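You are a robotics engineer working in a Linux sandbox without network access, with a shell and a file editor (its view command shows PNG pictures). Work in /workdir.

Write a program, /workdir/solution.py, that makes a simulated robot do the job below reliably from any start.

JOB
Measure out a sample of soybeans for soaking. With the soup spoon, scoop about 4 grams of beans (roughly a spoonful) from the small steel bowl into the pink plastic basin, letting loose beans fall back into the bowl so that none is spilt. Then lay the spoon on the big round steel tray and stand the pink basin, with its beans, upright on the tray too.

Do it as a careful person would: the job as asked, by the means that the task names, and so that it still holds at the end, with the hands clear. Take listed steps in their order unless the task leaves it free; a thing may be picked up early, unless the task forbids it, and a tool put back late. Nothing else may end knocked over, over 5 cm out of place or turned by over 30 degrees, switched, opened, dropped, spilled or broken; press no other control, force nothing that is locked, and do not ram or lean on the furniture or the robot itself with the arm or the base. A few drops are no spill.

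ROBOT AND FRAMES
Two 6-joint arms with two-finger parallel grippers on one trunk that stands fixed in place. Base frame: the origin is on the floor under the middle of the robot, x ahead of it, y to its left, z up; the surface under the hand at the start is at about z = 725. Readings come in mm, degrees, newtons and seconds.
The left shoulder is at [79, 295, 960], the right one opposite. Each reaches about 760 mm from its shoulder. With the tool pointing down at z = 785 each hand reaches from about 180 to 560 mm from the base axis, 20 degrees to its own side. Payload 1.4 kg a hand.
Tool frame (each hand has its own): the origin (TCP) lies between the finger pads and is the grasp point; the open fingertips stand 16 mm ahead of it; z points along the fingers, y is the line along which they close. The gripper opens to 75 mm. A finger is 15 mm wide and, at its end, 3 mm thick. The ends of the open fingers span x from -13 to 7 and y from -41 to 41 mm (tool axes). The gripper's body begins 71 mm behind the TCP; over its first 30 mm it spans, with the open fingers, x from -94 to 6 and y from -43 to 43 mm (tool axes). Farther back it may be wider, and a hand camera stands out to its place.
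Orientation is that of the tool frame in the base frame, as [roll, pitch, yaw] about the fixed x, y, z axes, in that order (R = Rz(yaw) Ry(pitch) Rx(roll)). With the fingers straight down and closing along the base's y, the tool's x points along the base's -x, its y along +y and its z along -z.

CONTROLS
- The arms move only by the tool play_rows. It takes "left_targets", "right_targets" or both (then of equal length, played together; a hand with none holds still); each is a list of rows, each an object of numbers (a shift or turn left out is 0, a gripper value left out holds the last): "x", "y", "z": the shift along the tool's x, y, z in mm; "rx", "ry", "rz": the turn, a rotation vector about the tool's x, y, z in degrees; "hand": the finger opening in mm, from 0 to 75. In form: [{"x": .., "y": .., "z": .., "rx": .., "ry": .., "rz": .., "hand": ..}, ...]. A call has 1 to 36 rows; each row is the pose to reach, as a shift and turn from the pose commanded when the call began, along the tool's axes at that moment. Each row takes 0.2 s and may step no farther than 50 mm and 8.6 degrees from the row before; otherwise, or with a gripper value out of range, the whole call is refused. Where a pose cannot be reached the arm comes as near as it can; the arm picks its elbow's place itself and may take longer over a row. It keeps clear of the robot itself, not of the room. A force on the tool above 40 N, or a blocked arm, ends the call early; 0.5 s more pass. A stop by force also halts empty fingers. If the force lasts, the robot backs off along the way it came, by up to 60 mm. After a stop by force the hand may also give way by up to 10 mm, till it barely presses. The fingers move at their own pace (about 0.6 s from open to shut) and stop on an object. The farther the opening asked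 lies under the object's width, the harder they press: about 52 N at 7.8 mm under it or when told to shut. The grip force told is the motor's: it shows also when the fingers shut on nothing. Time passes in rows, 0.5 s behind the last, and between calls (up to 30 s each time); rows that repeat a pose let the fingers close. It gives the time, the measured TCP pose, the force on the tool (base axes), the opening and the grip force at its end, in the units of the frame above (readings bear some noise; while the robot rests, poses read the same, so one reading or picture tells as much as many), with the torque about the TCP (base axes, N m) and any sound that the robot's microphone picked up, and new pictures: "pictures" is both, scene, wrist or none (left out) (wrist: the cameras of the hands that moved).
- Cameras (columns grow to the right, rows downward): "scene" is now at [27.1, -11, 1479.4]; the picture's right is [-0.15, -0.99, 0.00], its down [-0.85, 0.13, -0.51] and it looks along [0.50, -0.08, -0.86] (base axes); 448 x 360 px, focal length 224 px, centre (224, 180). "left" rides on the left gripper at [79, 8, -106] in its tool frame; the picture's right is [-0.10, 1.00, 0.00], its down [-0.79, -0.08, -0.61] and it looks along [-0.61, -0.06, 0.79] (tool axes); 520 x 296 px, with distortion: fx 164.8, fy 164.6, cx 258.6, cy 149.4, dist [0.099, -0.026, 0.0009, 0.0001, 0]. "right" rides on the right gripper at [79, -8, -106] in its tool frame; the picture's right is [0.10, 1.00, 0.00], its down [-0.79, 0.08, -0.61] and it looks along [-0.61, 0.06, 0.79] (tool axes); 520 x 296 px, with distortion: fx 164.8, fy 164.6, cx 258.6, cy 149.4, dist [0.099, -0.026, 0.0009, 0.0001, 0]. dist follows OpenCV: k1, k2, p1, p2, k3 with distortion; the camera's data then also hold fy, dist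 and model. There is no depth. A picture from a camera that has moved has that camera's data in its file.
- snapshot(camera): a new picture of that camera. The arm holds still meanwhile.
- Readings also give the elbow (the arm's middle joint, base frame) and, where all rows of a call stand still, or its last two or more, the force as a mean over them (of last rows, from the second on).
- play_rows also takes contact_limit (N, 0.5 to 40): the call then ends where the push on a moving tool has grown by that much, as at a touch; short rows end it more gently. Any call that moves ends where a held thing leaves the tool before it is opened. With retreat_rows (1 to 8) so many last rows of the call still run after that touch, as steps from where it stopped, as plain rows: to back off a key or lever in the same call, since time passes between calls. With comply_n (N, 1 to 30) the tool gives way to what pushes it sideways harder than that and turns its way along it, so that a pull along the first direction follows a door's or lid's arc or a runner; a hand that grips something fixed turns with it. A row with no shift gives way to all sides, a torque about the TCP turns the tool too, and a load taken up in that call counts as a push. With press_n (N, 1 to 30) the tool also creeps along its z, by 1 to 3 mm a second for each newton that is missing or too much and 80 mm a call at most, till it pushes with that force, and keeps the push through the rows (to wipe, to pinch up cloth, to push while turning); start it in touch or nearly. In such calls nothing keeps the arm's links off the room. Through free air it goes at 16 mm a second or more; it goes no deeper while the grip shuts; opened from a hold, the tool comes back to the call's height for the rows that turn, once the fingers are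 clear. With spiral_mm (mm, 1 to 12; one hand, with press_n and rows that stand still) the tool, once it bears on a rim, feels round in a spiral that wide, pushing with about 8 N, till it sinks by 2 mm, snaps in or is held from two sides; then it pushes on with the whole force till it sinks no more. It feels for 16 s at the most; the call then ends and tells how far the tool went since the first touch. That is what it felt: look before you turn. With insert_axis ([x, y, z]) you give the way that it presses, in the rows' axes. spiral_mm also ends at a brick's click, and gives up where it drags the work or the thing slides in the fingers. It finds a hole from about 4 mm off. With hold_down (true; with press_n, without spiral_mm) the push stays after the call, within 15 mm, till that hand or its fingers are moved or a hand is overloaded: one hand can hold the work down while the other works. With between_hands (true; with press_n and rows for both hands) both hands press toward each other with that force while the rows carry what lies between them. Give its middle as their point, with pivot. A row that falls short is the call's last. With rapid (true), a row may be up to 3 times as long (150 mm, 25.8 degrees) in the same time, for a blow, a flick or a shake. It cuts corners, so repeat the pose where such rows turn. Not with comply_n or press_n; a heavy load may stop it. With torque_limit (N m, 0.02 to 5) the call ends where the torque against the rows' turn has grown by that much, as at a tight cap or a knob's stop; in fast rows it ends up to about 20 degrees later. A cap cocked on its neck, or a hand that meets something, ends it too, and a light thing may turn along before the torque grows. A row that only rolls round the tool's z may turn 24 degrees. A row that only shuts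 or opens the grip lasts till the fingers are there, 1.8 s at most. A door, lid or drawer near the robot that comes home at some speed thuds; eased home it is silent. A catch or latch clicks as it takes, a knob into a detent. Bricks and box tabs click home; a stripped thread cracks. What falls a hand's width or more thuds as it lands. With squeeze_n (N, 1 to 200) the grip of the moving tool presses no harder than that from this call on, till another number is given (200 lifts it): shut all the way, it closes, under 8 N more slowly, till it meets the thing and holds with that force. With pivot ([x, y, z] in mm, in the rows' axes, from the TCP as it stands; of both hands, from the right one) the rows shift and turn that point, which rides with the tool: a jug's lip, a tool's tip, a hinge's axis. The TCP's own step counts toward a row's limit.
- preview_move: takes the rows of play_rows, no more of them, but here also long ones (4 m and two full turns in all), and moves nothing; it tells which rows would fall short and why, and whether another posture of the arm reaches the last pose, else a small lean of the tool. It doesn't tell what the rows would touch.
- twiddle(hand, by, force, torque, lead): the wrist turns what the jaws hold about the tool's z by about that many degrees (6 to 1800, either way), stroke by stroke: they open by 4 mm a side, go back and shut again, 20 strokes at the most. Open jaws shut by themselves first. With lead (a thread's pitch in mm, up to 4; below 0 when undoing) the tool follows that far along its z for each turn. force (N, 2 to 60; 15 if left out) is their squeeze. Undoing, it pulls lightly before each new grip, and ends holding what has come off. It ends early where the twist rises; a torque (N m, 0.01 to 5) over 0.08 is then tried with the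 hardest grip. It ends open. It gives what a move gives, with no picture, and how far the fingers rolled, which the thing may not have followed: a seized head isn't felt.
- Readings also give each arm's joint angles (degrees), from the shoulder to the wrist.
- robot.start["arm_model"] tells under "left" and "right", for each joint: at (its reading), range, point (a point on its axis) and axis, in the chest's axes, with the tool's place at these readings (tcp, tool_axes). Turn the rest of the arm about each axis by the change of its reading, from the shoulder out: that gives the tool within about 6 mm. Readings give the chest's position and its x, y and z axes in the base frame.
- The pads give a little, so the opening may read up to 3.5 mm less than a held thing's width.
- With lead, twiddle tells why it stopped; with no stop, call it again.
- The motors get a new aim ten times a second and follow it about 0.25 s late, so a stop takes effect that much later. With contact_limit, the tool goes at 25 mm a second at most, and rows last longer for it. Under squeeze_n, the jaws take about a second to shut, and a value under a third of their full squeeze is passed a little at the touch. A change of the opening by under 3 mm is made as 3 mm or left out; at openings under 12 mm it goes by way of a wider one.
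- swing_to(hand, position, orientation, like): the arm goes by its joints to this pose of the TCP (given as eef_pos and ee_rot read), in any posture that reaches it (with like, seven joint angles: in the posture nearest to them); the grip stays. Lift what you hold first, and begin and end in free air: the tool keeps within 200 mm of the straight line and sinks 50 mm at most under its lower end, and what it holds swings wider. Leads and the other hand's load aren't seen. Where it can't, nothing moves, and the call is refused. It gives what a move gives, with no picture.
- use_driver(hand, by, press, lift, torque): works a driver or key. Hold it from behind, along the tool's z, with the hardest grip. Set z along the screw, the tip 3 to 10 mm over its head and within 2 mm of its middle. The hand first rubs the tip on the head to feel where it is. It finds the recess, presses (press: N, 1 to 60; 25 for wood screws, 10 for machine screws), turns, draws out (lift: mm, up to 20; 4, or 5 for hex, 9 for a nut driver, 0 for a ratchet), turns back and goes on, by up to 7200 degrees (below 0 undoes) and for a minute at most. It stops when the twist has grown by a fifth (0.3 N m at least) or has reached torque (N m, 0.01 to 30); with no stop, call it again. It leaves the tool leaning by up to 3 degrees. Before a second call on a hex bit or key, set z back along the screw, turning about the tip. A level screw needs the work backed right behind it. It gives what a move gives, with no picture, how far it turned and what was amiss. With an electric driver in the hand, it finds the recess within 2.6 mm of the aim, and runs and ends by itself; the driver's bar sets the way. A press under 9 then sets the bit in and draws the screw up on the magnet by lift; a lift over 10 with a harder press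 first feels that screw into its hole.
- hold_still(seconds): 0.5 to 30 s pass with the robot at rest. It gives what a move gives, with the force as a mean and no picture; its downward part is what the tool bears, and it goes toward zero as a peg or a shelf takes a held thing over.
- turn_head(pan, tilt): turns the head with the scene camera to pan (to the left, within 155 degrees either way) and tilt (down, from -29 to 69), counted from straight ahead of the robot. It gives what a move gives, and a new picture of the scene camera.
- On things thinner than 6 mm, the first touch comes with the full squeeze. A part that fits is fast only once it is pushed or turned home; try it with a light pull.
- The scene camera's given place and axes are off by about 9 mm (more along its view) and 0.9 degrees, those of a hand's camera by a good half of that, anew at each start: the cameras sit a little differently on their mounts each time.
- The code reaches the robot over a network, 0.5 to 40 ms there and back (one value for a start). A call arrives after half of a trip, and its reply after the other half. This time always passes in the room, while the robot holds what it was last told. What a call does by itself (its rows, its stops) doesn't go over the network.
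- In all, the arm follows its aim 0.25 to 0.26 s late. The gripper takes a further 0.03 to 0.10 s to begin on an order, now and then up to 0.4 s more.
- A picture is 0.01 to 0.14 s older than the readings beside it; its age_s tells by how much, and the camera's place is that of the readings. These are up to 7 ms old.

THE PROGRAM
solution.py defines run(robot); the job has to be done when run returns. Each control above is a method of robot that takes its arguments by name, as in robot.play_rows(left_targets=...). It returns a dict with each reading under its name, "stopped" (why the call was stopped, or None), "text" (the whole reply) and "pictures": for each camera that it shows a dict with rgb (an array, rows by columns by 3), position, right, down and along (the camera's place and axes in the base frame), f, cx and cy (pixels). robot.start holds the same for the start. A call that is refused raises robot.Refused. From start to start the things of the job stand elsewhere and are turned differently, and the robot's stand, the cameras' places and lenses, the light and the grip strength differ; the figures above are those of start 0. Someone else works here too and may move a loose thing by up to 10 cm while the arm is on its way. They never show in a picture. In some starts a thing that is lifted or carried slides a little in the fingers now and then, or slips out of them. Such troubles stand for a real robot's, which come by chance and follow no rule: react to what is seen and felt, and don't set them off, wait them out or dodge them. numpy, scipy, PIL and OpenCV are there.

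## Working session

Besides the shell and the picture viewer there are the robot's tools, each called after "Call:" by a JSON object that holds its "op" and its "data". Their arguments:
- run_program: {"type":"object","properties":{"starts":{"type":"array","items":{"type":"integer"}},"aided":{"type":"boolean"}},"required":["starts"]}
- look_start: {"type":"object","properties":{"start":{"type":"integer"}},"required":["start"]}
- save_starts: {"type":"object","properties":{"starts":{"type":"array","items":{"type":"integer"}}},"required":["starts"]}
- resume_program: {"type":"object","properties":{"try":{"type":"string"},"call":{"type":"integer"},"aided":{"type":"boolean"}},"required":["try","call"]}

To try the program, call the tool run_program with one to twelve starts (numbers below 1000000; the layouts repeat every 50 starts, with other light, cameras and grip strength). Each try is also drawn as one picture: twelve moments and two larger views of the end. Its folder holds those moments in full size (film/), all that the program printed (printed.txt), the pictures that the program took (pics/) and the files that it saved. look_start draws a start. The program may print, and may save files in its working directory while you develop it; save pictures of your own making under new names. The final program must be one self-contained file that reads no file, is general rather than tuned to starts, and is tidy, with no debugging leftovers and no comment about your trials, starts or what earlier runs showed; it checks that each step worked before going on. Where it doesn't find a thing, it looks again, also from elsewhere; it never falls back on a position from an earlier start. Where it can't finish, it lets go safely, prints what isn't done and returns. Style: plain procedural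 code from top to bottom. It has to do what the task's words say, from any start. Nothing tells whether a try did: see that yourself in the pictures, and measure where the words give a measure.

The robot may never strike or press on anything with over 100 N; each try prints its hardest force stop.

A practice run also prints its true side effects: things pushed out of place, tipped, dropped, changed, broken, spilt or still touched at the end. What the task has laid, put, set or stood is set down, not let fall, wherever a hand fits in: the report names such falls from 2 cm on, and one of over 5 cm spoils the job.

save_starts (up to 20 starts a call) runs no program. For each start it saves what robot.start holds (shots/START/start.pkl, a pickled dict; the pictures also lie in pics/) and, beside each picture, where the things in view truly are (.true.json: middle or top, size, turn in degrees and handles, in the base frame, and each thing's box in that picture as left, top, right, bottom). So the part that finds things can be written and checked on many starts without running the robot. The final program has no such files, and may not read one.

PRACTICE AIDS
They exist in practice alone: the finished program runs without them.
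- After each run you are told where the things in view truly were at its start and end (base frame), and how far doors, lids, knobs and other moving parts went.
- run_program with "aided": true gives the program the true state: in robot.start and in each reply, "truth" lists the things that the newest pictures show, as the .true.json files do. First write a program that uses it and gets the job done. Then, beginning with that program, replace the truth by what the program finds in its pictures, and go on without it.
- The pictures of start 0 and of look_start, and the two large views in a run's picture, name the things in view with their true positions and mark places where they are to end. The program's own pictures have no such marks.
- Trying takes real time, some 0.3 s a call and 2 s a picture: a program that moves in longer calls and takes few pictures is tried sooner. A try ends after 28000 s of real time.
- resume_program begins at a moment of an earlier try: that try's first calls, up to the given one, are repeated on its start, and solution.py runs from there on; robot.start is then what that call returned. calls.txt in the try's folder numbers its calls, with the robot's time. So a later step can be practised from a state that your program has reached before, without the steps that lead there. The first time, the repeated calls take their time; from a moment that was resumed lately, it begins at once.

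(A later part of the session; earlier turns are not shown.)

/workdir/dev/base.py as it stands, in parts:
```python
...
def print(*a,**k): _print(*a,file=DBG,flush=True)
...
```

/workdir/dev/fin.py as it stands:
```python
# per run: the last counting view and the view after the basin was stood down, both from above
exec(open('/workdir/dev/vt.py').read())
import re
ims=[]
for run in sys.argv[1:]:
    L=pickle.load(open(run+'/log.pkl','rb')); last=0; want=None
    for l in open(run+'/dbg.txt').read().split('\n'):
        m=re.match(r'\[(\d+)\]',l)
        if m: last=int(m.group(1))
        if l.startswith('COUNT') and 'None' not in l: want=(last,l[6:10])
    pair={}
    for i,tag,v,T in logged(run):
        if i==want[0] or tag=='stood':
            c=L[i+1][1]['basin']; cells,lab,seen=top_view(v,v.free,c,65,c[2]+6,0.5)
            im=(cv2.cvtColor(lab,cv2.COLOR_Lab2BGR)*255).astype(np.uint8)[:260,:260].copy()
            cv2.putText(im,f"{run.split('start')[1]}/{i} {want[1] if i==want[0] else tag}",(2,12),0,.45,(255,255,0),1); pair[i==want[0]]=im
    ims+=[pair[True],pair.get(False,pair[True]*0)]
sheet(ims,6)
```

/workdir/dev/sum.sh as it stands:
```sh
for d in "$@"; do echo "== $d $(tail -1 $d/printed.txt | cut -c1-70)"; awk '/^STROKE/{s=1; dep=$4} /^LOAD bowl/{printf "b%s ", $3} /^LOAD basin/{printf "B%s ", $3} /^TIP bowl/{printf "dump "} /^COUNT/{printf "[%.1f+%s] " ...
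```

```bash
cd /workdir; cat src/vision.py
```

```text
# ---------------------------------------------------------------- seeing

def rim_outline(name):
    """The edges of a round thing's rim, as pairs of points close together."""
    return np.concatenate([np.stack([ring(radius, HEIGHT[name], 72, phase=phase) for phase in (0, 0.01)], 1)
                           for radius in RADII[name]])


def spoon_outline(tail=-66.0):
    """The edges of the spoon from its tip to tail, as pairs of points close together."""
    handle = [[(x, y, 12), (x + 0.3, y, 12)] for x in np.arange(13, tail, -4.0) for y in (-5.5, 5.5)]
    dish = np.stack([dish_ring(0, 44, phase) for phase in (0, 0.01)], 1)
    return np.concatenate([dish[dish[:, 0, 0] > 16.5], np.reshape(handle, (-1, 2, 3))])


def finger_outline(opening):
    """The outer and inner edges of the fingers as the hand's camera sees them, as pairs of points close together."""
    edges = np.array([[(6, 3, 12), (6, 7.4, -12.5)], [(6, 7.4, -12.5), (5.5, 18, -37)],
                      [(-12, 0, 9), (-40.4, 0, -36)]])
    parts = np.linspace(0.1, 0.9, 10)[:, None, None] + [[0], [0.01]]
    pairs = np.concatenate([start + parts * (end - start) for start, end in edges]) + [0, opening / 2, 0]
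    return np.concatenate([pairs, pairs * [1, -1, 1]])


def project(view, points):
    """Pixel columns and rows of points; far outside the picture where the camera cannot see them."""
    local = (np.asarray(points) - view.position) @ view.axes
    flat = local[..., :2] / np.maximum(local[..., 2:], 1e-6)
    square = np.sum(flat ** 2, -1, keepdims=True)
    pixels = flat * (1 + view.bend[0] * square + view.bend[1] * square ** 2) * view.focal + view.middle
    return np.where(square < 3.5, pixels, -1000).astype(np.float32)


def sample(image, pixels):
    rows = pixels.reshape(-1, pixels.shape[-2], 2)
    return cv2.remap(np.float32(image), rows, None, cv2.INTER_LINEAR).reshape(pixels.shape[:-1] + image.shape[2:])


def shape_mask(view, points, grow=0):
    """The pixels covered by the convex hull of points."""
    mask = np.zeros(view.lab.shape[:2], np.uint8)
    pixels = project(view, points)
    pixels = pixels[pixels[:, 0] > -1000]
    if len(pixels) > 2:
        cv2.fillConvexPoly(mask, cv2.convexHull(np.round(pixels).astype(np.int32)), 1)
    return cv2.dilate(mask, np.ones((2 * grow + 1, 2 * grow + 1))) > 0


def edge_field(lab, blur):
    """Edge directions as doubled-angle vectors, of length near 1 at any clear edge."""
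    smooth = cv2.GaussianBlur(lab * np.float32([1, 1.5, 1.5]), (0, 0), blur)
    down, right = np.gradient(smooth, axis=(0, 1))
    power = np.sum(right ** 2 + down ** 2, -1)
    field = np.stack([np.sum(right ** 2 - down ** 2, -1), np.sum(2 * right * down, -1)], -1)
    return field / (power + 10 * np.percentile(power[power > 0], 30) + 0.5)[..., None]


def make_view(shot, tool=None):
    """A picture with its camera; for the hand's camera the fingers' pixels are marked as not free."""
    view = SimpleNamespace(
        position=np.array(shot["position"]), axes=np.array([shot["right"], shot["down"], shot["along"]]).T,
        focal=np.array([shot["f"], shot.get("fy", shot["f"])]), middle=np.array([shot["cx"], shot["cy"]]),
        bend=shot.get("dist", [0, 0]), rgb=shot["rgb"].astype(np.float32) / 255, tool=tool)
    view.lab = cv2.cvtColor(view.rgb, cv2.COLOR_RGB2Lab)
    view.edges = edge_field(view.lab, 0.8)
    view.free = np.zeros(view.lab.shape[:2], bool)
    view.free[2:-2, 2:-2] = True
    if tool is not None:
        view.position = view.position + tool[:3, :3] @ now.camera_error
        points = hand_points(read_opening() + 1)
        points = points[(points[:, 0] < 10) & (points[:, 2] > -90)]
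        for part in (points[:, 1] > 0, points[:, 1] < 0, points[:, 2] < -50):
            view.free &= ~shape_mask(view, apply(tool, points[part]), 6)
    return view


def look(camera):
    shot = now.robot.snapshot(camera=camera)["pictures"][camera]
    return make_view(shot, read_tool() if camera == "left" else None)


def top_view(view, free, near, reach, z, size):
    """The picture as seen from above on the level z, around near or over all the table: places, colours, visibility."""
    low, high = ((120, -480), (820, 540)) if near is None else (near[:2] - reach, near[:2] + reach)
    x, y = np.meshgrid(np.arange(low[0], high[0], size), np.arange(low[1], high[1], size))
    cells = np.stack([x, y, np.full(x.shape, z)], -1)
    pixels = project(view, cells)
    return cells, sample(view.lab, pixels), sample(free, pixels) > 0.99


def outline_map(field, outline, size):
    """How well the outline, set at each cell of a top view, runs along edges."""
    reach = int(np.abs(outline[:, 0, :2]).max() / size) + 2
    kernel = np.zeros((2 * reach + 1, 2 * reach + 1, 2), np.float32)
    angle = 2 * np.radians(bearing((outline[:, 1] - outline[:, 0]).T))
    column, row = np.round(outline[:, 0, :2] / size).astype(int).T + reach
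    np.add.at(kernel, (row, column), -np.c_[np.cos(angle), np.sin(angle)] / len(outline))
    return sum(cv2.filter2D(field[..., k], -1, kernel[..., k], borderType=cv2.BORDER_CONSTANT) for k in (0, 1))


def outline_match(view, free, outlines):
    """For outlines in the room: how well their visible parts run along edges, and the share that is visible."""
    pixels = project(view, outlines)
    along = pixels[..., 1, :] - pixels[..., 0, :]
    angle = 2 * np.arctan2(along[..., 1], along[..., 0])
    field, seen = sample(view.edges, pixels[..., 0, :]), sample(free, pixels[..., 0, :])
    match = -seen * (field[..., 0] * np.cos(angle) + field[..., 1] * np.sin(angle))
    return match.sum(-1) / (seen.sum(-1) + 0.1 * seen.shape[-1]), seen.mean(-1)


def fit_outline(view, free, outline, start, spread, slack):
    """Shifts and turns an outline from the pose start till it matches the picture best.

    Spread and slack hold three shifts and three turns in the outline's own axes: how far to search, and how far
    to stray at a small cost. Gives the pose, the match and the share of the outline that is visible.
    """
    generator = np.random.default_rng(0)
    best = np.zeros((12, 6))
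    for scale in np.geomspace(1, 0.04, 10):
        trials = np.concatenate([best, np.repeat(best, 30, 0) + generator.normal(size=(360, 6)) * spread * scale])
        turns = start[:3, :3] @ Rotation.from_rotvec(trials[:, 3:], degrees=True).as_matrix()
        shifts = apply(start, trials[:, :3])
        points = outline.reshape(-1, 3) @ turns.transpose(0, 2, 1) + shifts[:, None]
        match, seen = outline_match(view, free, points.reshape(len(trials), -1, 2, 3))
        order = np.argsort(0.01 * np.sum((trials / slack) ** 2, 1) - match)
        best = trials[order[:12]]
    return pose(shifts[order[0]], turns[order[0]]), match[order[0]], seen[order[0]]


def calibrate(shot):
    """Notes how far the hand's camera sits off its given place, by where its picture shows the fingers."""
    view = make_view(shot, read_tool())
    place, match, _ = fit_outline(view, np.ones_like(view.free), finger_outline(read_opening()), view.tool,
                                  [7, 7, 7, 0, 0, 0], [100, 100, 100, 1, 1, 1])
    dbg("CALIB", (np.linalg.inv(view.tool) @ place)[:3, 3], f"{match:.2f}")
    if match > 0.6:
        now.camera_error = now.camera_error - (np.linalg.inv(view.tool) @ place)[:3, 3]


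def find_round(view, name, near=None):
    """The middle of a round thing's foot, or None. It is sought on the whole table or around near."""
    radius, size, outline = RADII[name][0], 2.5, rim_outline(name)
    cells, lab, seen = top_view(view, view.free, near, radius + 120, TABLE + HEIGHT[name], size)
    if seen.sum() < 200:
        return None
    brightest = np.percentile(view.lab[view.free][:, 0], 70)
    light, red, yellow = np.moveaxis(lab, -1, 0)
    colour = {"basin": (red > 18) & (yellow < red),
              "bowl": (yellow > 0.3 * light + 3) & (yellow > 1.5 * red) & (light < 0.85 * brightest),
              "tray": light > 22}[name]
    span = np.linspace(-1, 1, int(1.3 * radius / size))
    inside = np.hypot(span, span[:, None]) < 1
    coloured, visible = (cv2.filter2D(np.float32(part), -1, inside / inside.sum()) for part in (colour & seen, seen))
    field = cv2.GaussianBlur(edge_field(lab, 1.0) * seen[..., None], (0, 0), 1.2)
    score = outline_map(field, outline, size) * np.minimum(2 * coloured / (visible + 0.1), 1)
    # The hand's camera may be higher, lower or more tilted than it reads; the tilt tells on the tray's wide rim.
    guesses, depth, tilt = [], 7 * (view.tool is not None), 3 * (view.tool is not None and name == "tray")
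    if near is not None:
        score[flat_distance(cells, near) > 130] = 0
        guesses.append(upright(near, 0, (TABLE + near[2]) / 2))
    guesses.append(upright(cells.reshape(-1, 3)[np.argmax(score)], 0))
    fits = [fit_outline(view, view.free, outline, guess, [8, 8, depth, tilt, tilt, 0], [100, 100, 10, 5, 5, 1])
            for guess in guesses]
    place, match, share = max(fits, key=lambda fit: fit[1])
    dbg("   round", name, place[:3, 3], f"{score.max():.2f} {match:.2f} {share:.2f}"); now.debug = (score.max(), match, share)
    least = 0.4 if near is None or flat_distance(place[:3, 3], near) < 60 else 0.55
    return place[:3, 3] if score.max() > 0.1 and match > least and share > 0.35 else None


def fit_spoon(view, free, guess, slack):
    """Fits the lying spoon's outline on several levels, as the hand's camera may be higher or lower than it reads."""
    levels, depth = ((0,), 0) if view.tool is None else ((0, 14, 26, -12), 3)
    sight, fits = guess[:3, 3] - view.position, []
    for level in levels:
        start = shifted(guess, sight * level / sight[2])
        place, match, share = fit_outline(view, free, spoon_outline(), start, [5, 3, depth, 0, 0, 4], slack)
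        fits.append((place, match - 0.002 * abs(level), share))
    return max(fits, key=lambda fit: fit[1])


def glitter(view, free, place):
    """The spread of lightness in the dish of a spoon at this pose; steel is full of lights and darks."""
    dish = view.lab[shape_mask(view, apply(place, dish_ring(-3))) & free]
    return dish[:, 0].std() if len(dish) > 15 else 0


def ground_about(view, free, place):
    """The colours of the ground about a spoon at this pose, but for the shade under the bowl and the basin."""
    sides = [(x, y, 12) for x in (0, -15, -30) for y in (-20, 20)]
    points = apply(place, np.concatenate([np.delete(dish_ring(12, 60), range(22, 39), 0), sides]))
    pixels = project(view, points)
    usable = sample(free, pixels) > 0.99
    for name in {"bowl", "basin"} & set(now.places):
        usable &= flat_distance(points, now.places[name]) > RADII[name][0] + 15
    return sample(view.lab, pixels)[usable]


def find_spoon(view, near=None):
    """The pose of the spoon where it lies, or None. It is sought on the whole table or around near."""
    free, outline = view.free.copy(), spoon_outline()
    size = 2.5 if view.tool is None else 2.0
    for name in {"bowl", "basin"} & set(now.places):
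        free &= ~shape_mask(view, skin(name) + now.places[name], 1)
    cells, lab, seen = top_view(view, free, near, 190, TABLE + 12, size)
    if seen.sum() < 200:
        return None
    field = cv2.GaussianBlur(edge_field(lab, 0.8) * seen[..., None], (0, 0), 1.0)
    in_dish = outline[:, 0, 0] > 15
    sought = flat_distance(cells, SHOULDER) < 690
    if near is not None:
        sought &= flat_distance(cells, near) < 135
    guesses = []
    for heading in range(0, 360, 10):
        dish, handle = (outline_map(field, outline[part] @ rz(heading).T, size) for part in (in_dish, ~in_dish))
        score = np.maximum(dish, 0) * (np.maximum(handle, 0) + 0.1) * sought
        guesses.append((score.max(), upright(cells.reshape(-1, 3)[np.argmax(score)], heading)))
    best, best_quality = None, 0.35
    for _, guess in sorted(guesses, key=lambda guess: -guess[0])[:3]:
        place, match, share = fit_spoon(view, free, guess, [100, 100, 6, 1, 1, 100])
        around = ground_about(view, free, place)
        if match > 0.45 and share > 0.55 and len(around) > 9:
            ground = np.median(around, 0)
            quality = match - 0.7 * np.percentile(np.linalg.norm(around - ground, axis=1), 80) / ground[0]
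            if quality > best_quality and glitter(view, free, place) > 0.12 * ground[0]:
                best, best_quality = place, quality
    dbg("   spoon", None if best is None else np.r_[best[:3, 3], bearing(best[:3, 0])], f"{best_quality:.2f}"); now.debug = (best_quality,)
    return None if best is None else upright(best[:3, 3], bearing(best[:3, 0]))


def confirm_spoon(view, least, dish_will_do=False):
    """The lying spoon's pose fitted from the known one, even where its dish is hidden.

    Gives None where the outline matches by less than least, unless the glitter of the dish will do to make up for it.
    """
    fits = [fit_spoon(view, view.free, now.spoon @ upright([0, shift], 0, 0), [15, 15, 5, 1, 1, 8])
            for shift in (-8, 0, 8)]
    place, match, share = max(fits, key=lambda fit: fit[1])
    dbg("   confirm", np.r_[place[:3, 3], bearing(place[:3, 0])], f"{match:.2f} {share:.2f}"); now.debug = (match, share)
    if dish_will_do and glitter(view, view.free, place) > 0.18 * np.median(view.lab[view.free][:, 0]):
        match += 0.12
    return upright(place[:3, 3], bearing(place[:3, 0])) if match > least and share > 0.2 else None


def spoon_nearby(view):
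    """The lying spoon's pose in a view of its supposed place, or None."""
    spoon = find_spoon(view, now.spoon[:3, 3])
    return confirm_spoon(view, 0.42, dish_will_do=True) if spoon is None else spoon


def fit_grip(view, grip):
    """The tool's pose in the frame of what it holds, fitted from a guess, and how well that matches the picture."""
    hinge = pose(hinge_of(grip), np.eye(3))
    if now.held == "spoon":
        outline, spread, slack = spoon_outline(hinge[0, 3]), [7, 2, 2, 0, 5, 1.5], [15, 5, 3, 1, 10, 2]
    else:
        outline, spread, slack = rim_outline("basin"), [3, 3, 4, 4, 4, 3], [5, 5, 6, 8, 6, 5]
    start = view.tool @ np.linalg.inv(grip) @ hinge
    place, match, share = fit_outline(view, view.free, outline - hinge[:3, 3], start, spread, slack)
    dbg("   grip", (np.linalg.inv(start) @ place)[:3, 3], Rotation.from_matrix(start[:3, :3].T @ place[:3, :3]).as_rotvec(degrees=True), f"{match:.2f} {share:.2f}"); now.debug = (match, share)
    return hinge @ np.linalg.inv(place) @ view.tool, match if share > 0.35 else 0


def find_grip(view):
    """The tool's pose in the frame of what it holds, which may have slid or swung; None if nothing is there."""
    if now.held == "spoon" and now.grip[0, 0] < -0.9:
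        # Held the other way round, the spoon lies behind the fingers, and only their opening tells of it.
        return now.grip if read_opening() > 6 else None
    if now.held == "spoon":
        least, swings = 0.33, [(pitch, 0) for pitch in (-15, 15, 30, 45, 60, 75)]
    else:
        least, swings = 0.53, [(pitch, roll) for pitch in (-20, -10, 0, 10) for roll in (-12, 0, 12)]
    grip, match = fit_grip(view, now.grip)
    if match < least + 0.12:
        other = max((fit_grip(view, swung(now.grip, *angles)) for angles in swings), key=lambda fit: fit[1])
        if other[1] > match + 0.12 or match < least:
            grip, match = other
    return grip if match > least else None


def beans_in_spoon(view):
    """The number of beans in the held spoon, by the area of its dish that is yellower than the grey fingers."""
    size = 0.5
    x, y = np.meshgrid(np.arange(34, 68, size), np.arange(-20, 20, size))
    cells = np.stack([x, y, np.full(x.shape, 11)], -1)
    colours = sample(view.rgb, project(view, apply(view.tool @ np.linalg.inv(now.grip), cells)))
    fingers = view.rgb[shape_mask(view, apply(view.tool, [(0, side, z) for side in (-20, 20) for z in (-35, -70)]))]
    fingers = fingers[fingers[:, 1] < np.percentile(fingers[:, 1], 70)].mean(0)
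    yellow = [np.log((rgb[..., 0] + rgb[..., 1] + 0.02) / (2 * rgb[..., 2] + 0.02))
              for rgb in (cv2.GaussianBlur(colours, (0, 0), 0.8), fingers)]
    share = np.clip((yellow[0] - yellow[1] - 0.23) / 0.12, 0, 1)
    return share[np.hypot((x - DISH[0]) / 26, y / 19.8) < 0.97].sum() * size ** 2 / BEAN_AREA


def beans_in_basin(view):
    """The number of beans in the basin, by their area and their bright middles; None if part of its floor is hidden."""
    centre, size = now.places["basin"], 0.7
    cells, _, seen = top_view(view, view.free, centre, 62, centre[2] + 6, size)
    floor = flat_distance(cells, centre) < BASIN_FLOOR + 7
    if seen[floor].mean() < 0.97:
        return None
    red, green, blue = np.moveaxis(sample(view.rgb, project(view, cells)), -1, 0)
    yellow = (green - blue) / (red + 0.02)
    share = (yellow - np.median(yellow[floor])) / 0.45
    smooth = ndimage.gaussian_filter(share, 1.5)
    beans = ndimage.binary_dilation(smooth > 0.35, iterations=4) & floor & seen
    shine = ndimage.gaussian_filter(share * green, 1.15) - ndimage.gaussian_filter(share * green, 5)
    highest = cv2.dilate(shine, cv2.getStructuringElement(cv2.MORPH_ELLIPSE, (13, 13)))
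    middles = beans & (smooth > 0.5) & (shine == highest)
    dbg("   beans", f"{share[beans].sum() * size ** 2 / BEAN_AREA:.1f}", middles.sum())
    return round(0.55 * share[beans].sum() * size ** 2 / BEAN_AREA + 0.45 * middles.sum())


def inspect(names=("tray", "bowl", "basin")):
    """Looks with the hand's camera and notes the grip and the named things nearby. Gives the view and those found."""
    view, found = look("left"), []
    if now.held:
        grip = find_grip(view)
        if grip is None:
            raise Interrupted(f"the {now.held} is not seen in the fingers")
        now.grip, change = grip, turn_between(grip, now.grip)
        if now.held == "spoon" and change > 22:
            raise Interrupted("the spoon has swung in the fingers")
        parts = [skin("basin")]
        if now.held == "spoon":
            parts = [dish_ring(3), [(x, y, 12) for x in (20, -67) for y in (-9, 9)]]
        for part in parts:
            view.free &= ~shape_mask(view, apply(view.tool @ np.linalg.inv(grip), part), 1)
    for name in names:
        if name != now.held and flat_distance(now.places[name], view.position) < 235:
            centre = find_round(view, name, now.places[name])
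            if centre is not None:
                now.places[name] = centre
                found.append(name)
    return view, found
```

Call:
{"op": "run_program", "data": {"starts": [825,903,907,913,918,922,927,931,936,940,944,949], "aided": true}}

```text
start 825: the program ran to its end; ended at 264 s after 147 calls; force stops 0; side effects: none; picture: runs/060_start825/film.png
truly, at the start (base frame, mm): soup spoon middle [243.0, 232.0, 731.0], turned 160.0 degrees; steel bowl middle [420.0, 50.0, 755.0], turned 90.0 degrees; plastic basin middle [410.0, 239.0, 751.0], turned 158.0 degrees; round tray middle [360.0, -178.0, 735.0], turned 90.0 degrees
truly, at the end (base frame, mm): soup spoon middle [400.0, -154.0, 735.0], turned 94.0 degrees; steel bowl middle [420.0, 50.0, 755.0], turned 90.0 degrees; plastic basin middle [300.0, -240.0, 755.0], turned 87.0 degrees; round tray middle [360.0, -178.0, 735.0], turned 90.0 degrees; tea cup middle [402.0, -619.0, 781.0], turned 90.0 degrees; tea cup middle [408.0, -695.0, 781.0], turned 90.0 degrees; tea tray middle [515.0, -550.0, 742.0], turned 87.0 degrees; tea cup middle [473.0, -698.0, 781.0], turned 90.0 degrees; teapot lid middle [568.0, -666.0, 888.0], turned -120.0 degrees; teapot middle [570.0, -663.0, 818.0], turned -120.0 degrees
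Done: the basin holds about 3.8 g and stands on the tray with the spoon.

start 903: the program ran to its end; ended at 284 s after 146 calls; force stops 0; side effects: none; picture: runs/060_start903/film.png
truly, at the start (base frame, mm): soup spoon middle [304.0, 124.0, 731.0], turned -172.0 degrees; steel bowl middle [500.0, 57.0, 755.0], turned -179.0 degrees; plastic basin middle [578.0, 238.0, 751.0], turned 6.0 degrees; round tray middle [410.0, -228.0, 735.0], turned 90.0 degrees
truly, at the end (base frame, mm): soup spoon middle [446.0, -206.0, 735.0], turned 95.0 degrees; steel bowl middle [500.0, 57.0, 755.0], turned -179.0 degrees; plastic basin middle [353.0, -283.0, 755.0], turned -41.0 degrees; round tray middle [410.0, -228.0, 735.0], turned 90.0 degrees; tea cup middle [451.0, -669.0, 781.0], turned 90.0 degrees; tea cup middle [458.0, -745.0, 781.0], turned 90.0 degrees; tea tray middle [565.0, -600.0, 742.0], turned 87.0 degrees
Done: the basin holds about 4.3 g and stands on the tray with the spoon.

start 907: the program ran to its end; ended at 254 s after 138 calls; force stops 0; side effects: none; picture: runs/060_start907/film.png
truly, at the start (base frame, mm): soup spoon middle [357.0, 237.0, 731.0], turned -142.0 degrees; steel bowl middle [520.0, 100.0, 755.0], turned 90.0 degrees; plastic basin middle [669.0, 233.0, 751.0], turned 4.0 degrees; round tray middle [460.0, -128.0, 735.0], turned 90.0 degrees
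truly, at the end (base frame, mm): soup spoon middle [491.0, -102.0, 735.0], turned 107.0 degrees; steel bowl middle [520.0, 100.0, 755.0], turned 90.0 degrees; plastic basin middle [440.0, -201.0, 755.0], turned -34.0 degrees; round tray middle [460.0, -128.0, 735.0], turned 90.0 degrees; tea cup middle [502.0, -569.0, 781.0], turned 90.0 degrees; tea cup middle [508.0, -645.0, 781.0], turned 90.0 degrees
Done: the basin holds about 3.8 g and stands on the tray with the spoon.

start 913: the program ran to its end; ended at 338 s after 185 calls; force stops 0; side effects: none; picture: runs/060_start913/film.png
truly, at the start (base frame, mm): soup spoon middle [256.0, 231.0, 731.0], turned 104.0 degrees; steel bowl middle [470.0, 50.0, 755.0], turned 90.0 degrees; plastic basin middle [554.0, 230.0, 751.0], turned 57.0 degrees; round tray middle [410.0, -178.0, 735.0], turned 90.0 degrees
truly, at the end (base frame, mm): soup spoon middle [367.0, -206.0, 735.0], turned -30.0 degrees; steel bowl middle [470.0, 50.0, 755.0], turned 90.0 degrees; plastic basin middle [486.0, -153.0, 755.0], turned 9.0 degrees; round tray middle [410.0, -178.0, 735.0], turned 90.0 degrees; tea cup middle [451.0, -619.0, 781.0], turned 90.0 degrees; tea cup middle [458.0, -695.0, 781.0], turned 90.0 degrees; tea tray middle [565.0, -550.0, 742.0], turned 87.0 degrees; tea cup middle [522.0, -698.0, 781.0], turned 90.0 degrees
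Done: the basin holds about 3.8 g and stands on the tray with the spoon.

start 918: the program ran to its end; ended at 137 s after 80 calls; force stops 0; side effects: none; picture: runs/060_start918/film.png
truly, at the start (base frame, mm): soup spoon middle [432.0, 305.0, 731.0], turned -5.0 degrees; steel bowl middle [520.0, 100.0, 755.0], turned 90.0 degrees; plastic basin middle [612.0, 327.0, 751.0], turned 174.0 degrees; round tray middle [460.0, -128.0, 735.0], turned 90.0 degrees
truly, at the end (base frame, mm): soup spoon middle [494.0, -109.0, 735.0], turned 104.0 degrees; steel bowl middle [520.0, 100.0, 755.0], turned 90.0 degrees; plastic basin middle [442.0, -199.0, 755.0], turned 123.0 degrees; round tray middle [460.0, -128.0, 735.0], turned 90.0 degrees; tea cup middle [502.0, -569.0, 781.0], turned 90.0 degrees; tea cup middle [508.0, -645.0, 781.0], turned 90.0 degrees
Done: the basin holds about 3.8 g and stands on the tray with the spoon.

start 922: the program ran to its end; ended at 336 s after 157 calls; force stops 0; side effects: none; picture: runs/060_start922/film.png
truly, at the start (base frame, mm): soup spoon middle [332.0, 349.0, 731.0], turned 32.0 degrees; steel bowl middle [480.0, 156.0, 755.0], turned 104.0 degrees; plastic basin middle [684.0, 234.0, 751.0], turned 171.0 degrees; round tray middle [460.0, -178.0, 735.0], turned 90.0 degrees
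truly, at the end (base frame, mm): soup spoon middle [500.0, -147.0, 735.0], turned 104.0 degrees; steel bowl middle [480.0, 156.0, 755.0], turned 104.0 degrees; plastic basin middle [426.0, -242.0, 755.0], turned 127.0 degrees; round tray middle [460.0, -177.0, 735.0], turned 90.0 degrees; tea cup middle [502.0, -619.0, 781.0], turned 90.0 degrees; tea cup middle [508.0, -695.0, 781.0], turned 90.0 degrees
Done: the basin holds about 3.8 g and stands on the tray with the spoon.

start 927: the program ran to its end; ended at 242 s after 125 calls; force stops 0; side effects: none; picture: runs/060_start927/film.png
truly, at the start (base frame, mm): soup spoon middle [296.0, 353.0, 731.0], turned -153.0 degrees; steel bowl middle [420.0, 100.0, 755.0], turned 90.0 degrees; plastic basin middle [548.0, 281.0, 751.0], turned 25.0 degrees; round tray middle [360.0, -128.0, 735.0], turned 90.0 degrees
truly, at the end (base frame, mm): soup spoon middle [399.0, -89.0, 735.0], turned 102.0 degrees; steel bowl middle [420.0, 100.0, 755.0], turned 90.0 degrees; plastic basin middle [343.0, -193.0, 755.0], turned -23.0 degrees; round tray middle [360.0, -127.0, 735.0], turned 90.0 degrees; tea cup middle [402.0, -569.0, 781.0], turned 90.0 degrees; tea cup middle [408.0, -645.0, 781.0], turned 90.0 degrees; tea cup middle [473.0, -648.0, 781.0], turned 90.0 degrees; tea tray middle [515.0, -500.0, 742.0], turned 87.0 degrees; teapot lid middle [568.0, -616.0, 888.0], turned -120.0 degrees; teapot middle [570.0, -613.0, 818.0], turned -120.0 degrees; garlic clove middle [386.0, -770.0, 732.0], turned 111.0 degrees
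Done: the basin holds about 4.3 g and stands on the tray with the spoon.

start 931: the program ran to its end; ended at 449 s after 212 calls; force stops 0; side effects: none; picture: runs/060_start931/film.png
truly, at the start (base frame, mm): soup spoon middle [269.0, 145.0, 731.0], turned 98.0 degrees; steel bowl middle [470.0, 50.0, 755.0], turned 90.0 degrees; plastic basin middle [592.0, 250.0, 751.0], turned -163.0 degrees; round tray middle [410.0, -178.0, 735.0], turned 90.0 degrees
truly, at the end (base frame, mm): soup spoon middle [448.0, -149.0, 735.0], turned 100.0 degrees; steel bowl middle [470.0, 50.0, 755.0], turned 90.0 degrees; plastic basin middle [373.0, -243.0, 755.0], turned 151.0 degrees; round tray middle [410.0, -178.0, 735.0], turned 90.0 degrees; tea cup middle [452.0, -619.0, 781.0], turned 90.0 degrees; tea cup middle [458.0, -695.0, 781.0], turned 90.0 degrees; tea tray middle [565.0, -550.0, 742.0], turned 87.0 degrees; tea cup middle [523.0, -698.0, 781.0], turned 90.0 degrees
Done: the basin holds about 3.8 g and stands on the tray with the spoon.

start 936: the program ran to its end; ended at 263 s after 127 calls; force stops 0; side effects: none; picture: runs/060_start936/film.png
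truly, at the start (base frame, mm): soup spoon middle [292.0, 347.0, 731.0], turned -5.0 degrees; steel bowl middle [342.0, 140.0, 755.0], turned 168.0 degrees; plastic basin middle [573.0, 187.0, 751.0], turned 88.0 degrees; round tray middle [332.0, -142.0, 735.0], turned -179.0 degrees
truly, at the end (base frame, mm): soup spoon middle [363.0, -109.0, 735.0], turned 99.0 degrees; steel bowl middle [342.0, 140.0, 755.0], turned 168.0 degrees; plastic basin middle [343.0, -207.0, 755.0], turned 50.0 degrees; round tray middle [332.0, -142.0, 735.0], turned -179.0 degrees; tea cup middle [402.0, -619.0, 781.0], turned 90.0 degrees; tea cup middle [408.0, -695.0, 781.0], turned 90.0 degrees; tea tray middle [515.0, -550.0, 742.0], turned 87.0 degrees; tea cup middle [473.0, -698.0, 781.0], turned 90.0 degrees; teapot lid middle [568.0, -666.0, 888.0], turned -120.0 degrees; teapot middle [570.0, -663.0, 818.0], turned -120.0 degrees
Done: the basin holds about 4.3 g and stands on the tray with the spoon.

start 940: the program ran to its end; ended at 372 s after 187 calls; force stops 0; side effects: none; picture: runs/060_start940/film.png
truly, at the start (base frame, mm): soup spoon middle [313.0, 213.0, 731.0], turned -39.0 degrees; steel bowl middle [470.0, 100.0, 755.0], turned 90.0 degrees; plastic basin middle [582.0, 271.0, 751.0], turned -38.0 degrees; round tray middle [410.0, -128.0, 735.0], turned 90.0 degrees
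truly, at the end (base frame, mm): soup spoon middle [446.0, -97.0, 735.0], turned 108.0 degrees; steel bowl middle [470.0, 100.0, 755.0], turned 90.0 degrees; plastic basin middle [397.0, -202.0, 755.0], turned -82.0 degrees; round tray middle [410.0, -128.0, 735.0], turned 90.0 degrees; tea cup middle [451.0, -569.0, 781.0], turned 90.0 degrees; tea cup middle [458.0, -645.0, 781.0], turned 90.0 degrees; tea cup middle [522.0, -648.0, 781.0], turned 90.0 degrees; tea tray middle [565.0, -500.0, 742.0], turned 87.0 degrees; teapot lid middle [618.0, -616.0, 888.0], turned -120.0 degrees
Done: the basin holds about 3.8 g and stands on the tray with the spoon.

start 944: the program ran to its end; ended at 136 s after 80 calls; force stops 0; side effects: none; picture: runs/060_start944/film.png
truly, at the start (base frame, mm): soup spoon middle [376.0, 235.0, 731.0], turned -25.0 degrees; steel bowl middle [363.0, 29.0, 755.0], turned 91.0 degrees; plastic basin middle [538.0, 168.0, 751.0], turned -77.0 degrees; round tray middle [410.0, -228.0, 735.0], turned 90.0 degrees
truly, at the end (base frame, mm): soup spoon middle [441.0, -196.0, 735.0], turned 100.0 degrees; steel bowl middle [363.0, 29.0, 755.0], turned 91.0 degrees; plastic basin middle [355.0, -278.0, 755.0], turned -118.0 degrees; round tray middle [410.0, -227.0, 735.0], turned 90.0 degrees; tea cup middle [451.0, -669.0, 781.0], turned 90.0 degrees; tea cup middle [458.0, -745.0, 781.0], turned 90.0 degrees; tea tray middle [565.0, -600.0, 742.0], turned 87.0 degrees
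Done: the basin holds about 3.8 g and stands on the tray with the spoon.

start 949: the program ran to its end; ended at 255 s after 136 calls; force stops 0; side effects: none; picture: runs/060_start949/film.png
truly, at the start (base frame, mm): soup spoon middle [347.0, 214.0, 731.0], turned -68.0 degrees; steel bowl middle [470.0, 50.0, 755.0], turned 90.0 degrees; plastic basin middle [549.0, 225.0, 751.0], turned 79.0 degrees; round tray middle [410.0, -178.0, 735.0], turned 90.0 degrees
truly, at the end (base frame, mm): soup spoon middle [439.0, -143.0, 735.0], turned 102.0 degrees; steel bowl middle [470.0, 50.0, 755.0], turned 90.0 degrees; plastic basin middle [366.0, -233.0, 755.0], turned 37.0 degrees; round tray middle [410.0, -177.0, 735.0], turned 90.0 degrees; tea cup middle [451.0, -619.0, 781.0], turned 90.0 degrees; tea cup middle [458.0, -695.0, 781.0], turned 90.0 degrees; tea tray middle [565.0, -550.0, 742.0], turned 87.0 degrees; tea cup middle [522.0, -698.0, 781.0], turned 90.0 degrees
Done: the basin holds about 4.3 g and stands on the tray with the spoon.
```

```bash
cd /workdir; sh dev/sum.sh runs/060_* | cut -c1-420; python3 -W ignore dev/fin.py runs/060_*; cat dev/final.py
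```

```text
== runs/060_start825 Done: the basin holds about 3.8 g and stands on the tray with the spoo
g g relay g [0.0+0.0] |0| b2.0 B1.7 [2.0+0.0] |1| b1.2 B0.8 [3.0+0.0] |4| b3.5 B2.8 [5.0+0.0] |4| b2.3 B1.9 [7.0+0.0] FINAL 7.0 p p re=7.0 
== runs/060_start903 Done: the basin holds about 4.3 g and stands on the tray with the spoo
g <stopped in row 5 (left hand): the held thing left the tool; > g [0.0+0.0] |0| b5.8 B5.1 [5.0+0.0] |-2| b0.0 |0| b1.3 B1.1 [6.0+0.0] |1| b4.1 dump b0.0 |-2| b2.5 B2.0 [8.0+0.0] FINAL 8.0 p p re=8.0 
== runs/060_start907 Done: the basin holds about 3.8 g and stands on the tray with the spoo
g relay g [0.0+0.0] |0| b3.7 B3.0 [3.0+0.0] |-0| b2.1 B2.0 [5.0+0.0] |1| b3.9 dump b0.0 |-0| b2.3 B2.2 [7.0+0.0] FINAL 7.0 p p re=7.0 
== runs/060_start913 Done: the basin holds about 3.8 g and stands on the tray with the spoo
g relay g <stopped in row 5 (left hand): the held thing left the tool; > g <the spoon has swung in the fingers> relay g [0.0+0.0] |0| b2.7 B2.2 [2.0+0.0] |1| b0.0 |4| b2.6 B2.3 [3.0+1.0] |5| b2.7 B2.5 [4.0+1.1] |6| b4.4 B4.5 [7.0+0.8] FINAL 7.0 p p re=7.0 
== runs/060_start918 Done: the basin holds about 3.8 g and stands on the tray with the spoo
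g [0.0+0.0] |0| b7.3 B6.8 [7.0+0.0] FINAL 7.0 p p re=7.0 
== runs/060_start922 Done: the basin holds about 3.8 g and stands on the tray with the spoo
g [0.0+0.0] |0| b3.0 B2.3 [2.0+0.0] |0| b1.5 B1.1 [3.0+0.0] |2| b1.6 B1.3 [4.0+0.0] |4| b0.1 |7| b3.1 B2.5 [6.0+0.0] |8| b7.0 dump b1.4 |4| b3.0 B2.5 [7.0+0.9] FINAL 7.0 p p <a pose is out of reach> re=7.0 
== runs/060_start927 Done: the basin holds about 4.3 g and stands on the tray with the spoo
g [0.0+0.0] |0| b1.0 B0.7 [1.0+0.0] |2| b1.6 B1.8 [3.0+0.0] |4| b0.0 |7| b1.0 B1.1 [4.0+0.0] |10| b3.9 B3.8 [8.0+0.9] FINAL 8.0 p p re=8.0 
== runs/060_start931 Done: the basin holds about 3.8 g and stands on the tray with the spoo
g relay g [0.0+0.0] |0| b4.2 B3.6 [3.0+0.0] |-1| b0.2 |2| b1.3 B1.0 [4.0+0.0] |5| b3.1 B2.6 [6.0+0.0] |5| b0.2 |6| b2.6 dump b0.1 |5| b0.1 |6| b1.2 B1.0 [6.0+1.2] |7| b5.2 dump b1.3 |4| b4.8 dump b1.3 |2| b1.2 |3| b2.6 B2.4 [7.0+1.0] FINAL 7.0 p p re=7.0 
== runs/060_start936 Done: the basin holds about 4.3 g and stands on the tray with the spoo
g [0.0+0.0] |0| b2.4 B2.5 [2.0+0.0] |1| b0.0 |4| b1.2 B1.4 [3.0+0.0] |6| b2.5 B2.7 [5.0+0.0] |7| b3.4 B3.4 [8.0+0.0] FINAL 8.0 p p re=9.0 
== runs/060_start940 Done: the basin holds about 3.8 g and stands on the tray with the spoo
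g g [0.0+0.0] |0| b0.9 B0.7 [1.0+0.0] |3| b2.2 B2.0 [3.0+0.0] |4| b1.1 B1.0 [4.0+0.0] |6| b2.1 B2.1 [6.0+0.0] |8| b3.5 dump b0.0 |5| b5.1 dump b0.0 |2| b0.0 |3| b0.0 |5| b0.0 |6| b1.2 B0.9 [7.0+0.0] FINAL 7.0 p p re=7.0 
== runs/060_start944 Done: the basin holds about 3.8 g and stands on the tray with the spoo
g [0.0+0.0] |0| b6.6 B6.3 [7.0+0.0] FINAL 7.0 p p re=7.0 
== runs/060_start949 Done: the basin holds about 4.3 g and stands on the tray with the spoo
g g [0.0+0.0] [0.0+0.0] |0| b1.9 B1.9 [2.0+0.0] |2| b3.4 B3.4 [6.0+0.0] |2| b3.6 dump b1.0 |-0| b1.1 |1| b3.0 B3.1 [8.0+0.9] FINAL 8.0 p p re=8.0 
import re,sys
text=''.join(open(f'/workdir/src/{n}.py').read().rstrip('\n')+'\n\n\n' for n in('core','vision','main'))
lines=[l for l in text.split('\n') if not re.match(r'\s*(dbg|tag)\(',l)]
text=re.sub(r'\n{4,}','\n\n\n','\n'.join(lines)).rstrip('\n')+'\n'
compile(text,'solution','exec')
assert not re.search(r'\b(dbg|tag|debug|truth|open)\(|now\.debug|truth',text)
for i,l in enumerate(text.split('\n'),1):
    if len(l)>120: print('long',i,len(l),l.strip()[:60])
open(sys.argv[1],'w').write(text)
```

View /workdir/dev/m0.png

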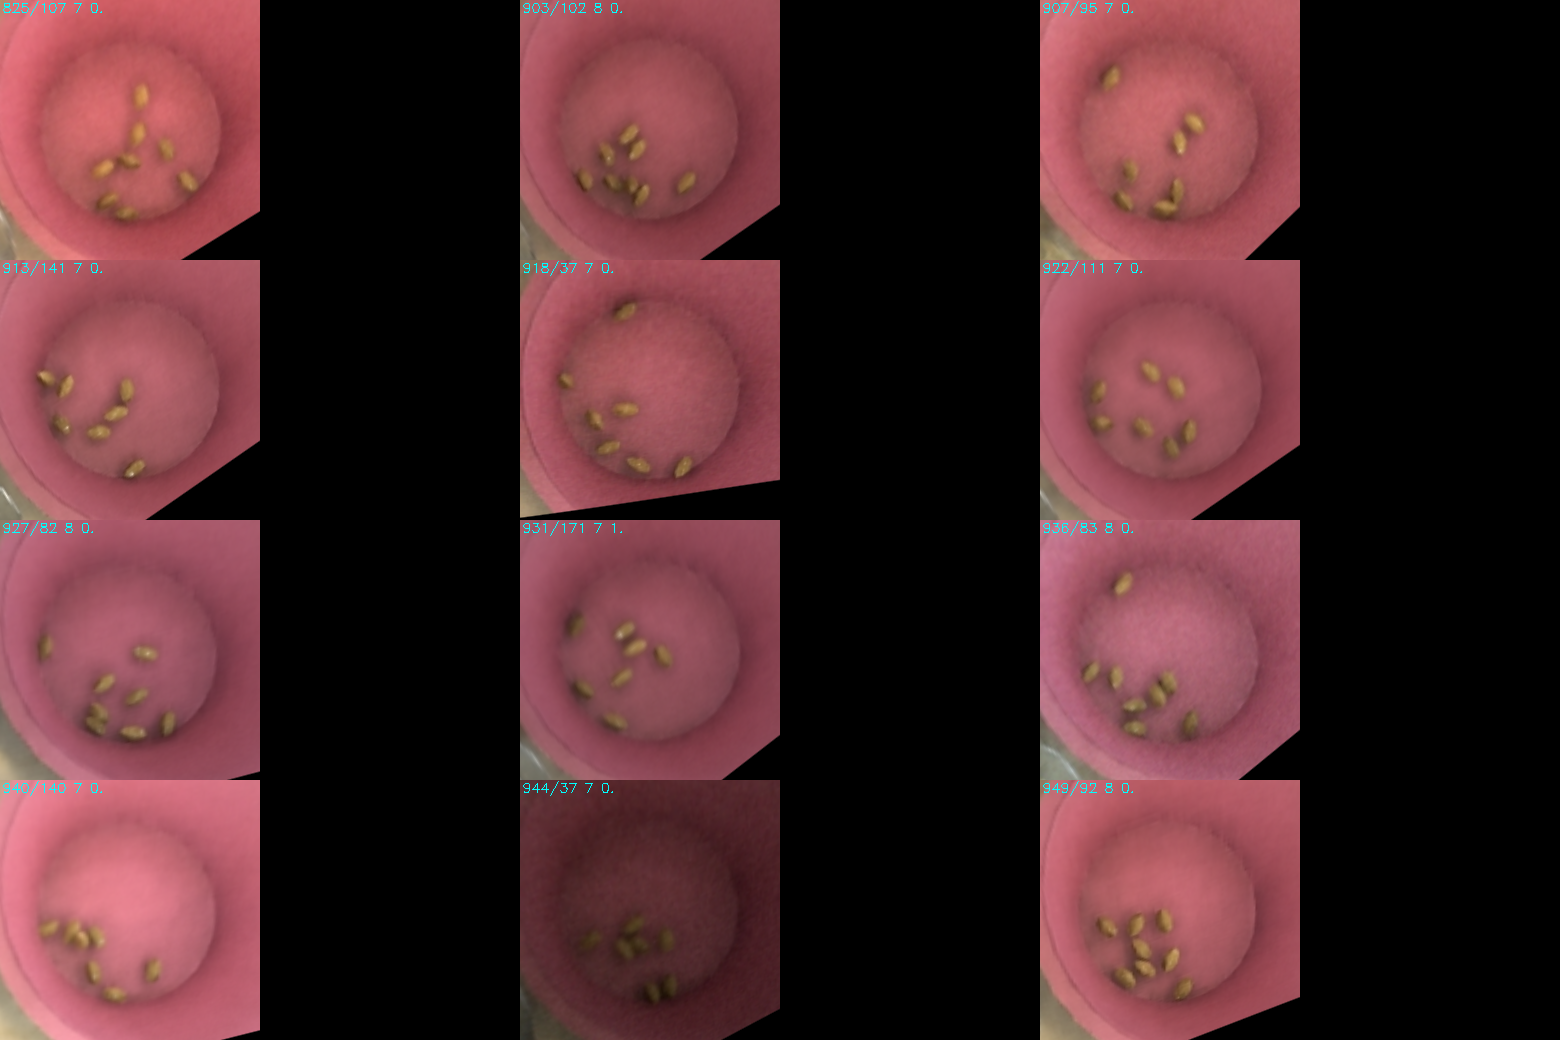

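```bash
cd /workdir; ls dev | tr '\n' ' '; echo; ls runs/060_start825; grep -rIl -i -E "gram|0\.54" --include=*.txt --include=*.md --include=*.json --include=*.py . 2>/dev/null | grep -v -E "printed|dbg|calls|src_v|solution|pics/" | head -20; grep -h -i -E "BEAN_MASS|grams" src_v1/*.py src_v2/*.py | head; cat shots/0/pics/000_scene.true.json 2>/dev/null | head -c 1800
```

```text
a1.py a10.py a11.py a12.py a13.py a14.py a2.py a3.py a4.py a5.py a6.py a6b.py a7.py a8.py a9.py base.py build.sh c1.py c2.py c3.py c4.py c5.py c6.py cal.pkl cam.py cnt.py counts.pkl crops.pkl dish.pkl dish.py dish2.py drop.py dry.py dry2.py dry3.py dsum.sh exp.py f1.py f2.py f3.py f4.py f5.py f6.py fin.py fin2.py final.py fingermodel.pkl fingers.pkl fit.py flip.py inject.py kin.py m0.png m041.png m1.png m2.png m3.png m4.png mont.py pol.py pol2.py rounds.pkl solution_v4_clean.py solution_v9_clean.py strip.py sum.sh t1.py t10.py t11.py t12.py t13.py t14.py t15.py t16.py t17.py t18.py t19.py t2.py t20.py t21.py t22.py t23.py t24.py t25.py t3.py t30.py t31.py t32.py t33.py t34.py t35.py t36.py t4.py t40.py t41.py t42.py t43.py t44.py t45.py t46.py t47.py t48.py t49.py t5.py t50.py t6.py t60.py t61.py t62.py t63.py t64.py t65.py t66.py t7.py t70.py t71.py t72.py t73.py t8.py t9.py tab.py tags.py u1.py v.png v1.py v10.py v2.py v3.py v4.py v5.py v6.py v7.py v8.py v9.py vt.py x1.py 
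calls.txt
dbg.txt
film
film.png
log.pkl
pics
printed.txt
solution.py
./src/core.py
# A bean's mass in grams and the area that it covers.
BEAN_MASS, BEAN_AREA = 0.54, 56.0
BEANS_WANTED = 4 / BEAN_MASS
        print(f"Not done as asked: the basin holds about {count * BEAN_MASS:.1f} g of beans.")
{"time_s": 0.0, "things": [{"name": "soup spoon", "centre": [236.0, 261.0, 731.0], "size": [40.0, 135.0, 13.0], "yaw": 82.0, "tilt": 0, "foot_top_z": [725.0, 738.0], "box": [127, 233, 140, 272]}, {"name": "steel bowl", "centre": [420.0, 50.0, 755.0], "size": [120.0, 120.0, 61.0], "yaw": 90.0, "tilt": 0, "foot_top_z": [725.0, 786.0], "box": [172, 172, 211, 207]}, {"name": "plastic basin", "centre": [557.0, 205.0, 751.0], "size": [140.0, 140.0, 51.0], "yaw": 6.0, "tilt": 0, "foot_top_z": [725.0, 776.0], "box": [127, 146, 169, 181]}, {"name": "round tray", "centre": [360.0, -178.0, 735.0], "size": [340.0, 340.0, 20.0], "yaw": 90.0, "tilt": 0, "foot_top_z": [725.0, 745.0], "box": [211, 164, 308, 249]}]}
```

```bash
cd /workdir; grep -n -i -E "mass|densit|0\.54|\.54|weigh" dev/*.py src_v1/* src_v2/* src_v3/* 2>/dev/null | grep -v solution_v | cut -c1-200 | head -30; ls runs | head -40 | tr '\n' ' '; for d in $(ls -d runs/00* | head -24); do echo "== $d"; grep -i -E "mass|gram|bean" $d/printed.txt | head -3 | cut -c1-200; done
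```

```text
src_v1/core.py:21:# A soybean weighs about half a gram.
src_v2/core.py:21:# A bean's mass in grams and the area that it covers.
src_v2/core.py:22:BEAN_MASS, BEAN_AREA = 0.54, 56.0
src_v2/core.py:23:BEANS_WANTED = 4 / BEAN_MASS
src_v2/main.py:367:        print(f"Not done as asked: the basin holds about {count * BEAN_MASS:.1f} g of beans.")
src_v3/core.py:21:# A bean's mass in grams and the area that it covers.
src_v3/core.py:22:BEAN_MASS, BEAN_AREA = 0.54, 56.0
src_v3/core.py:23:BEANS_WANTED = 4 / BEAN_MASS
src_v3/main.py:605:    print(f"{verdict}: the basin holds about {now.count * BEAN_MASS:.1f} g and stands on the tray with the spoon.")
002_start1 005_start0 006_start0 007_start18 008_start18 009_start18 010_start0 010_start13 010_start4 011_start18 012_start18 013_start14 013_start27 013_start34 013_start4 013_start40 013_start44 014_start0 015_start14 015_start19 015_start24 015_start26 015_start36 015_start9 016_start14 016_start26 016_start36 016_start44 017_start14 017_start26 017_start27 017_start36 017_start40 017_start44 018_start40 019_start26 020_start10 020_start11 020_start12 020_start15 == runs/002_start1
== runs/005_start0
== runs/006_start0
== runs/007_start18
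== runs/008_start18
== runs/009_start18grep: runs/002_start1/printed.txt: No such file or directory
```

```bash
cd /workdir; python3 - <<'E'
import pickle,collections
L=pickle.load(open('runs/060_start918/log.pkl','rb'))
names=collections.Counter()
keys=set()
for t,p,r in L:
    keys|=set(r.keys())
    for x in r.get('truth',[]):
        names[(x['name'],tuple(sorted(x.keys())))]+=1
print(keys)
for k,v in names.items(): print(k,v)
E
cat start0/pics/000_scene.json | head -c 1500; ls start0 start0/pics
```

```text
{'chest position', 'left_wrist_force', 'left_gripper_force', 'right_ee_rot', 'right_wrist_force', 'right_mean force', 'left_elbow', 'left_mean force', 'arm_model', 'pictures', 'truth', 'right_elbow', 'text', 'right_eef_pos', 'chest axes', 'right_grip_width', 'left_joint angles', 'time_s', 'head pan, tilt', 'right_gripper_force', 'left_ee_rot', "left joints allow a turn about the tool's z of", 'taken', 'left_moment', 'right_moment', 'stopped', 'left_grip_width', 'left_eef_pos', 'right_joint angles'}
('soup spoon', ('centre', 'foot_top_z', 'name', 'size', 'tilt', 'yaw')) 81
('steel bowl', ('centre', 'foot_top_z', 'name', 'size', 'tilt', 'yaw')) 81
('plastic basin', ('centre', 'foot_top_z', 'name', 'size', 'tilt', 'yaw')) 81
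('round tray', ('centre', 'foot_top_z', 'name', 'size', 'tilt', 'yaw')) 81
('tea cup', ('centre', 'foot_top_z', 'name', 'size', 'tilt', 'yaw')) 160
('tea tray', ('centre', 'foot_top_z', 'name', 'size', 'tilt', 'yaw')) 25
{"position": [27.1, -11.0, 1479.4], "right": [-0.1481, -0.989, 0.0], "down": [-0.8508, 0.1274, -0.5099], "along": [0.5043, -0.0755, -0.8602], "f": 224.5, "cx": 224.0, "cy": 180.0, "age_s": 0.037}start0:
pics

start0/pics:
000_left.json
000_left.png
000_right.json
000_right.png
000_scene.json
000_scene.png
```

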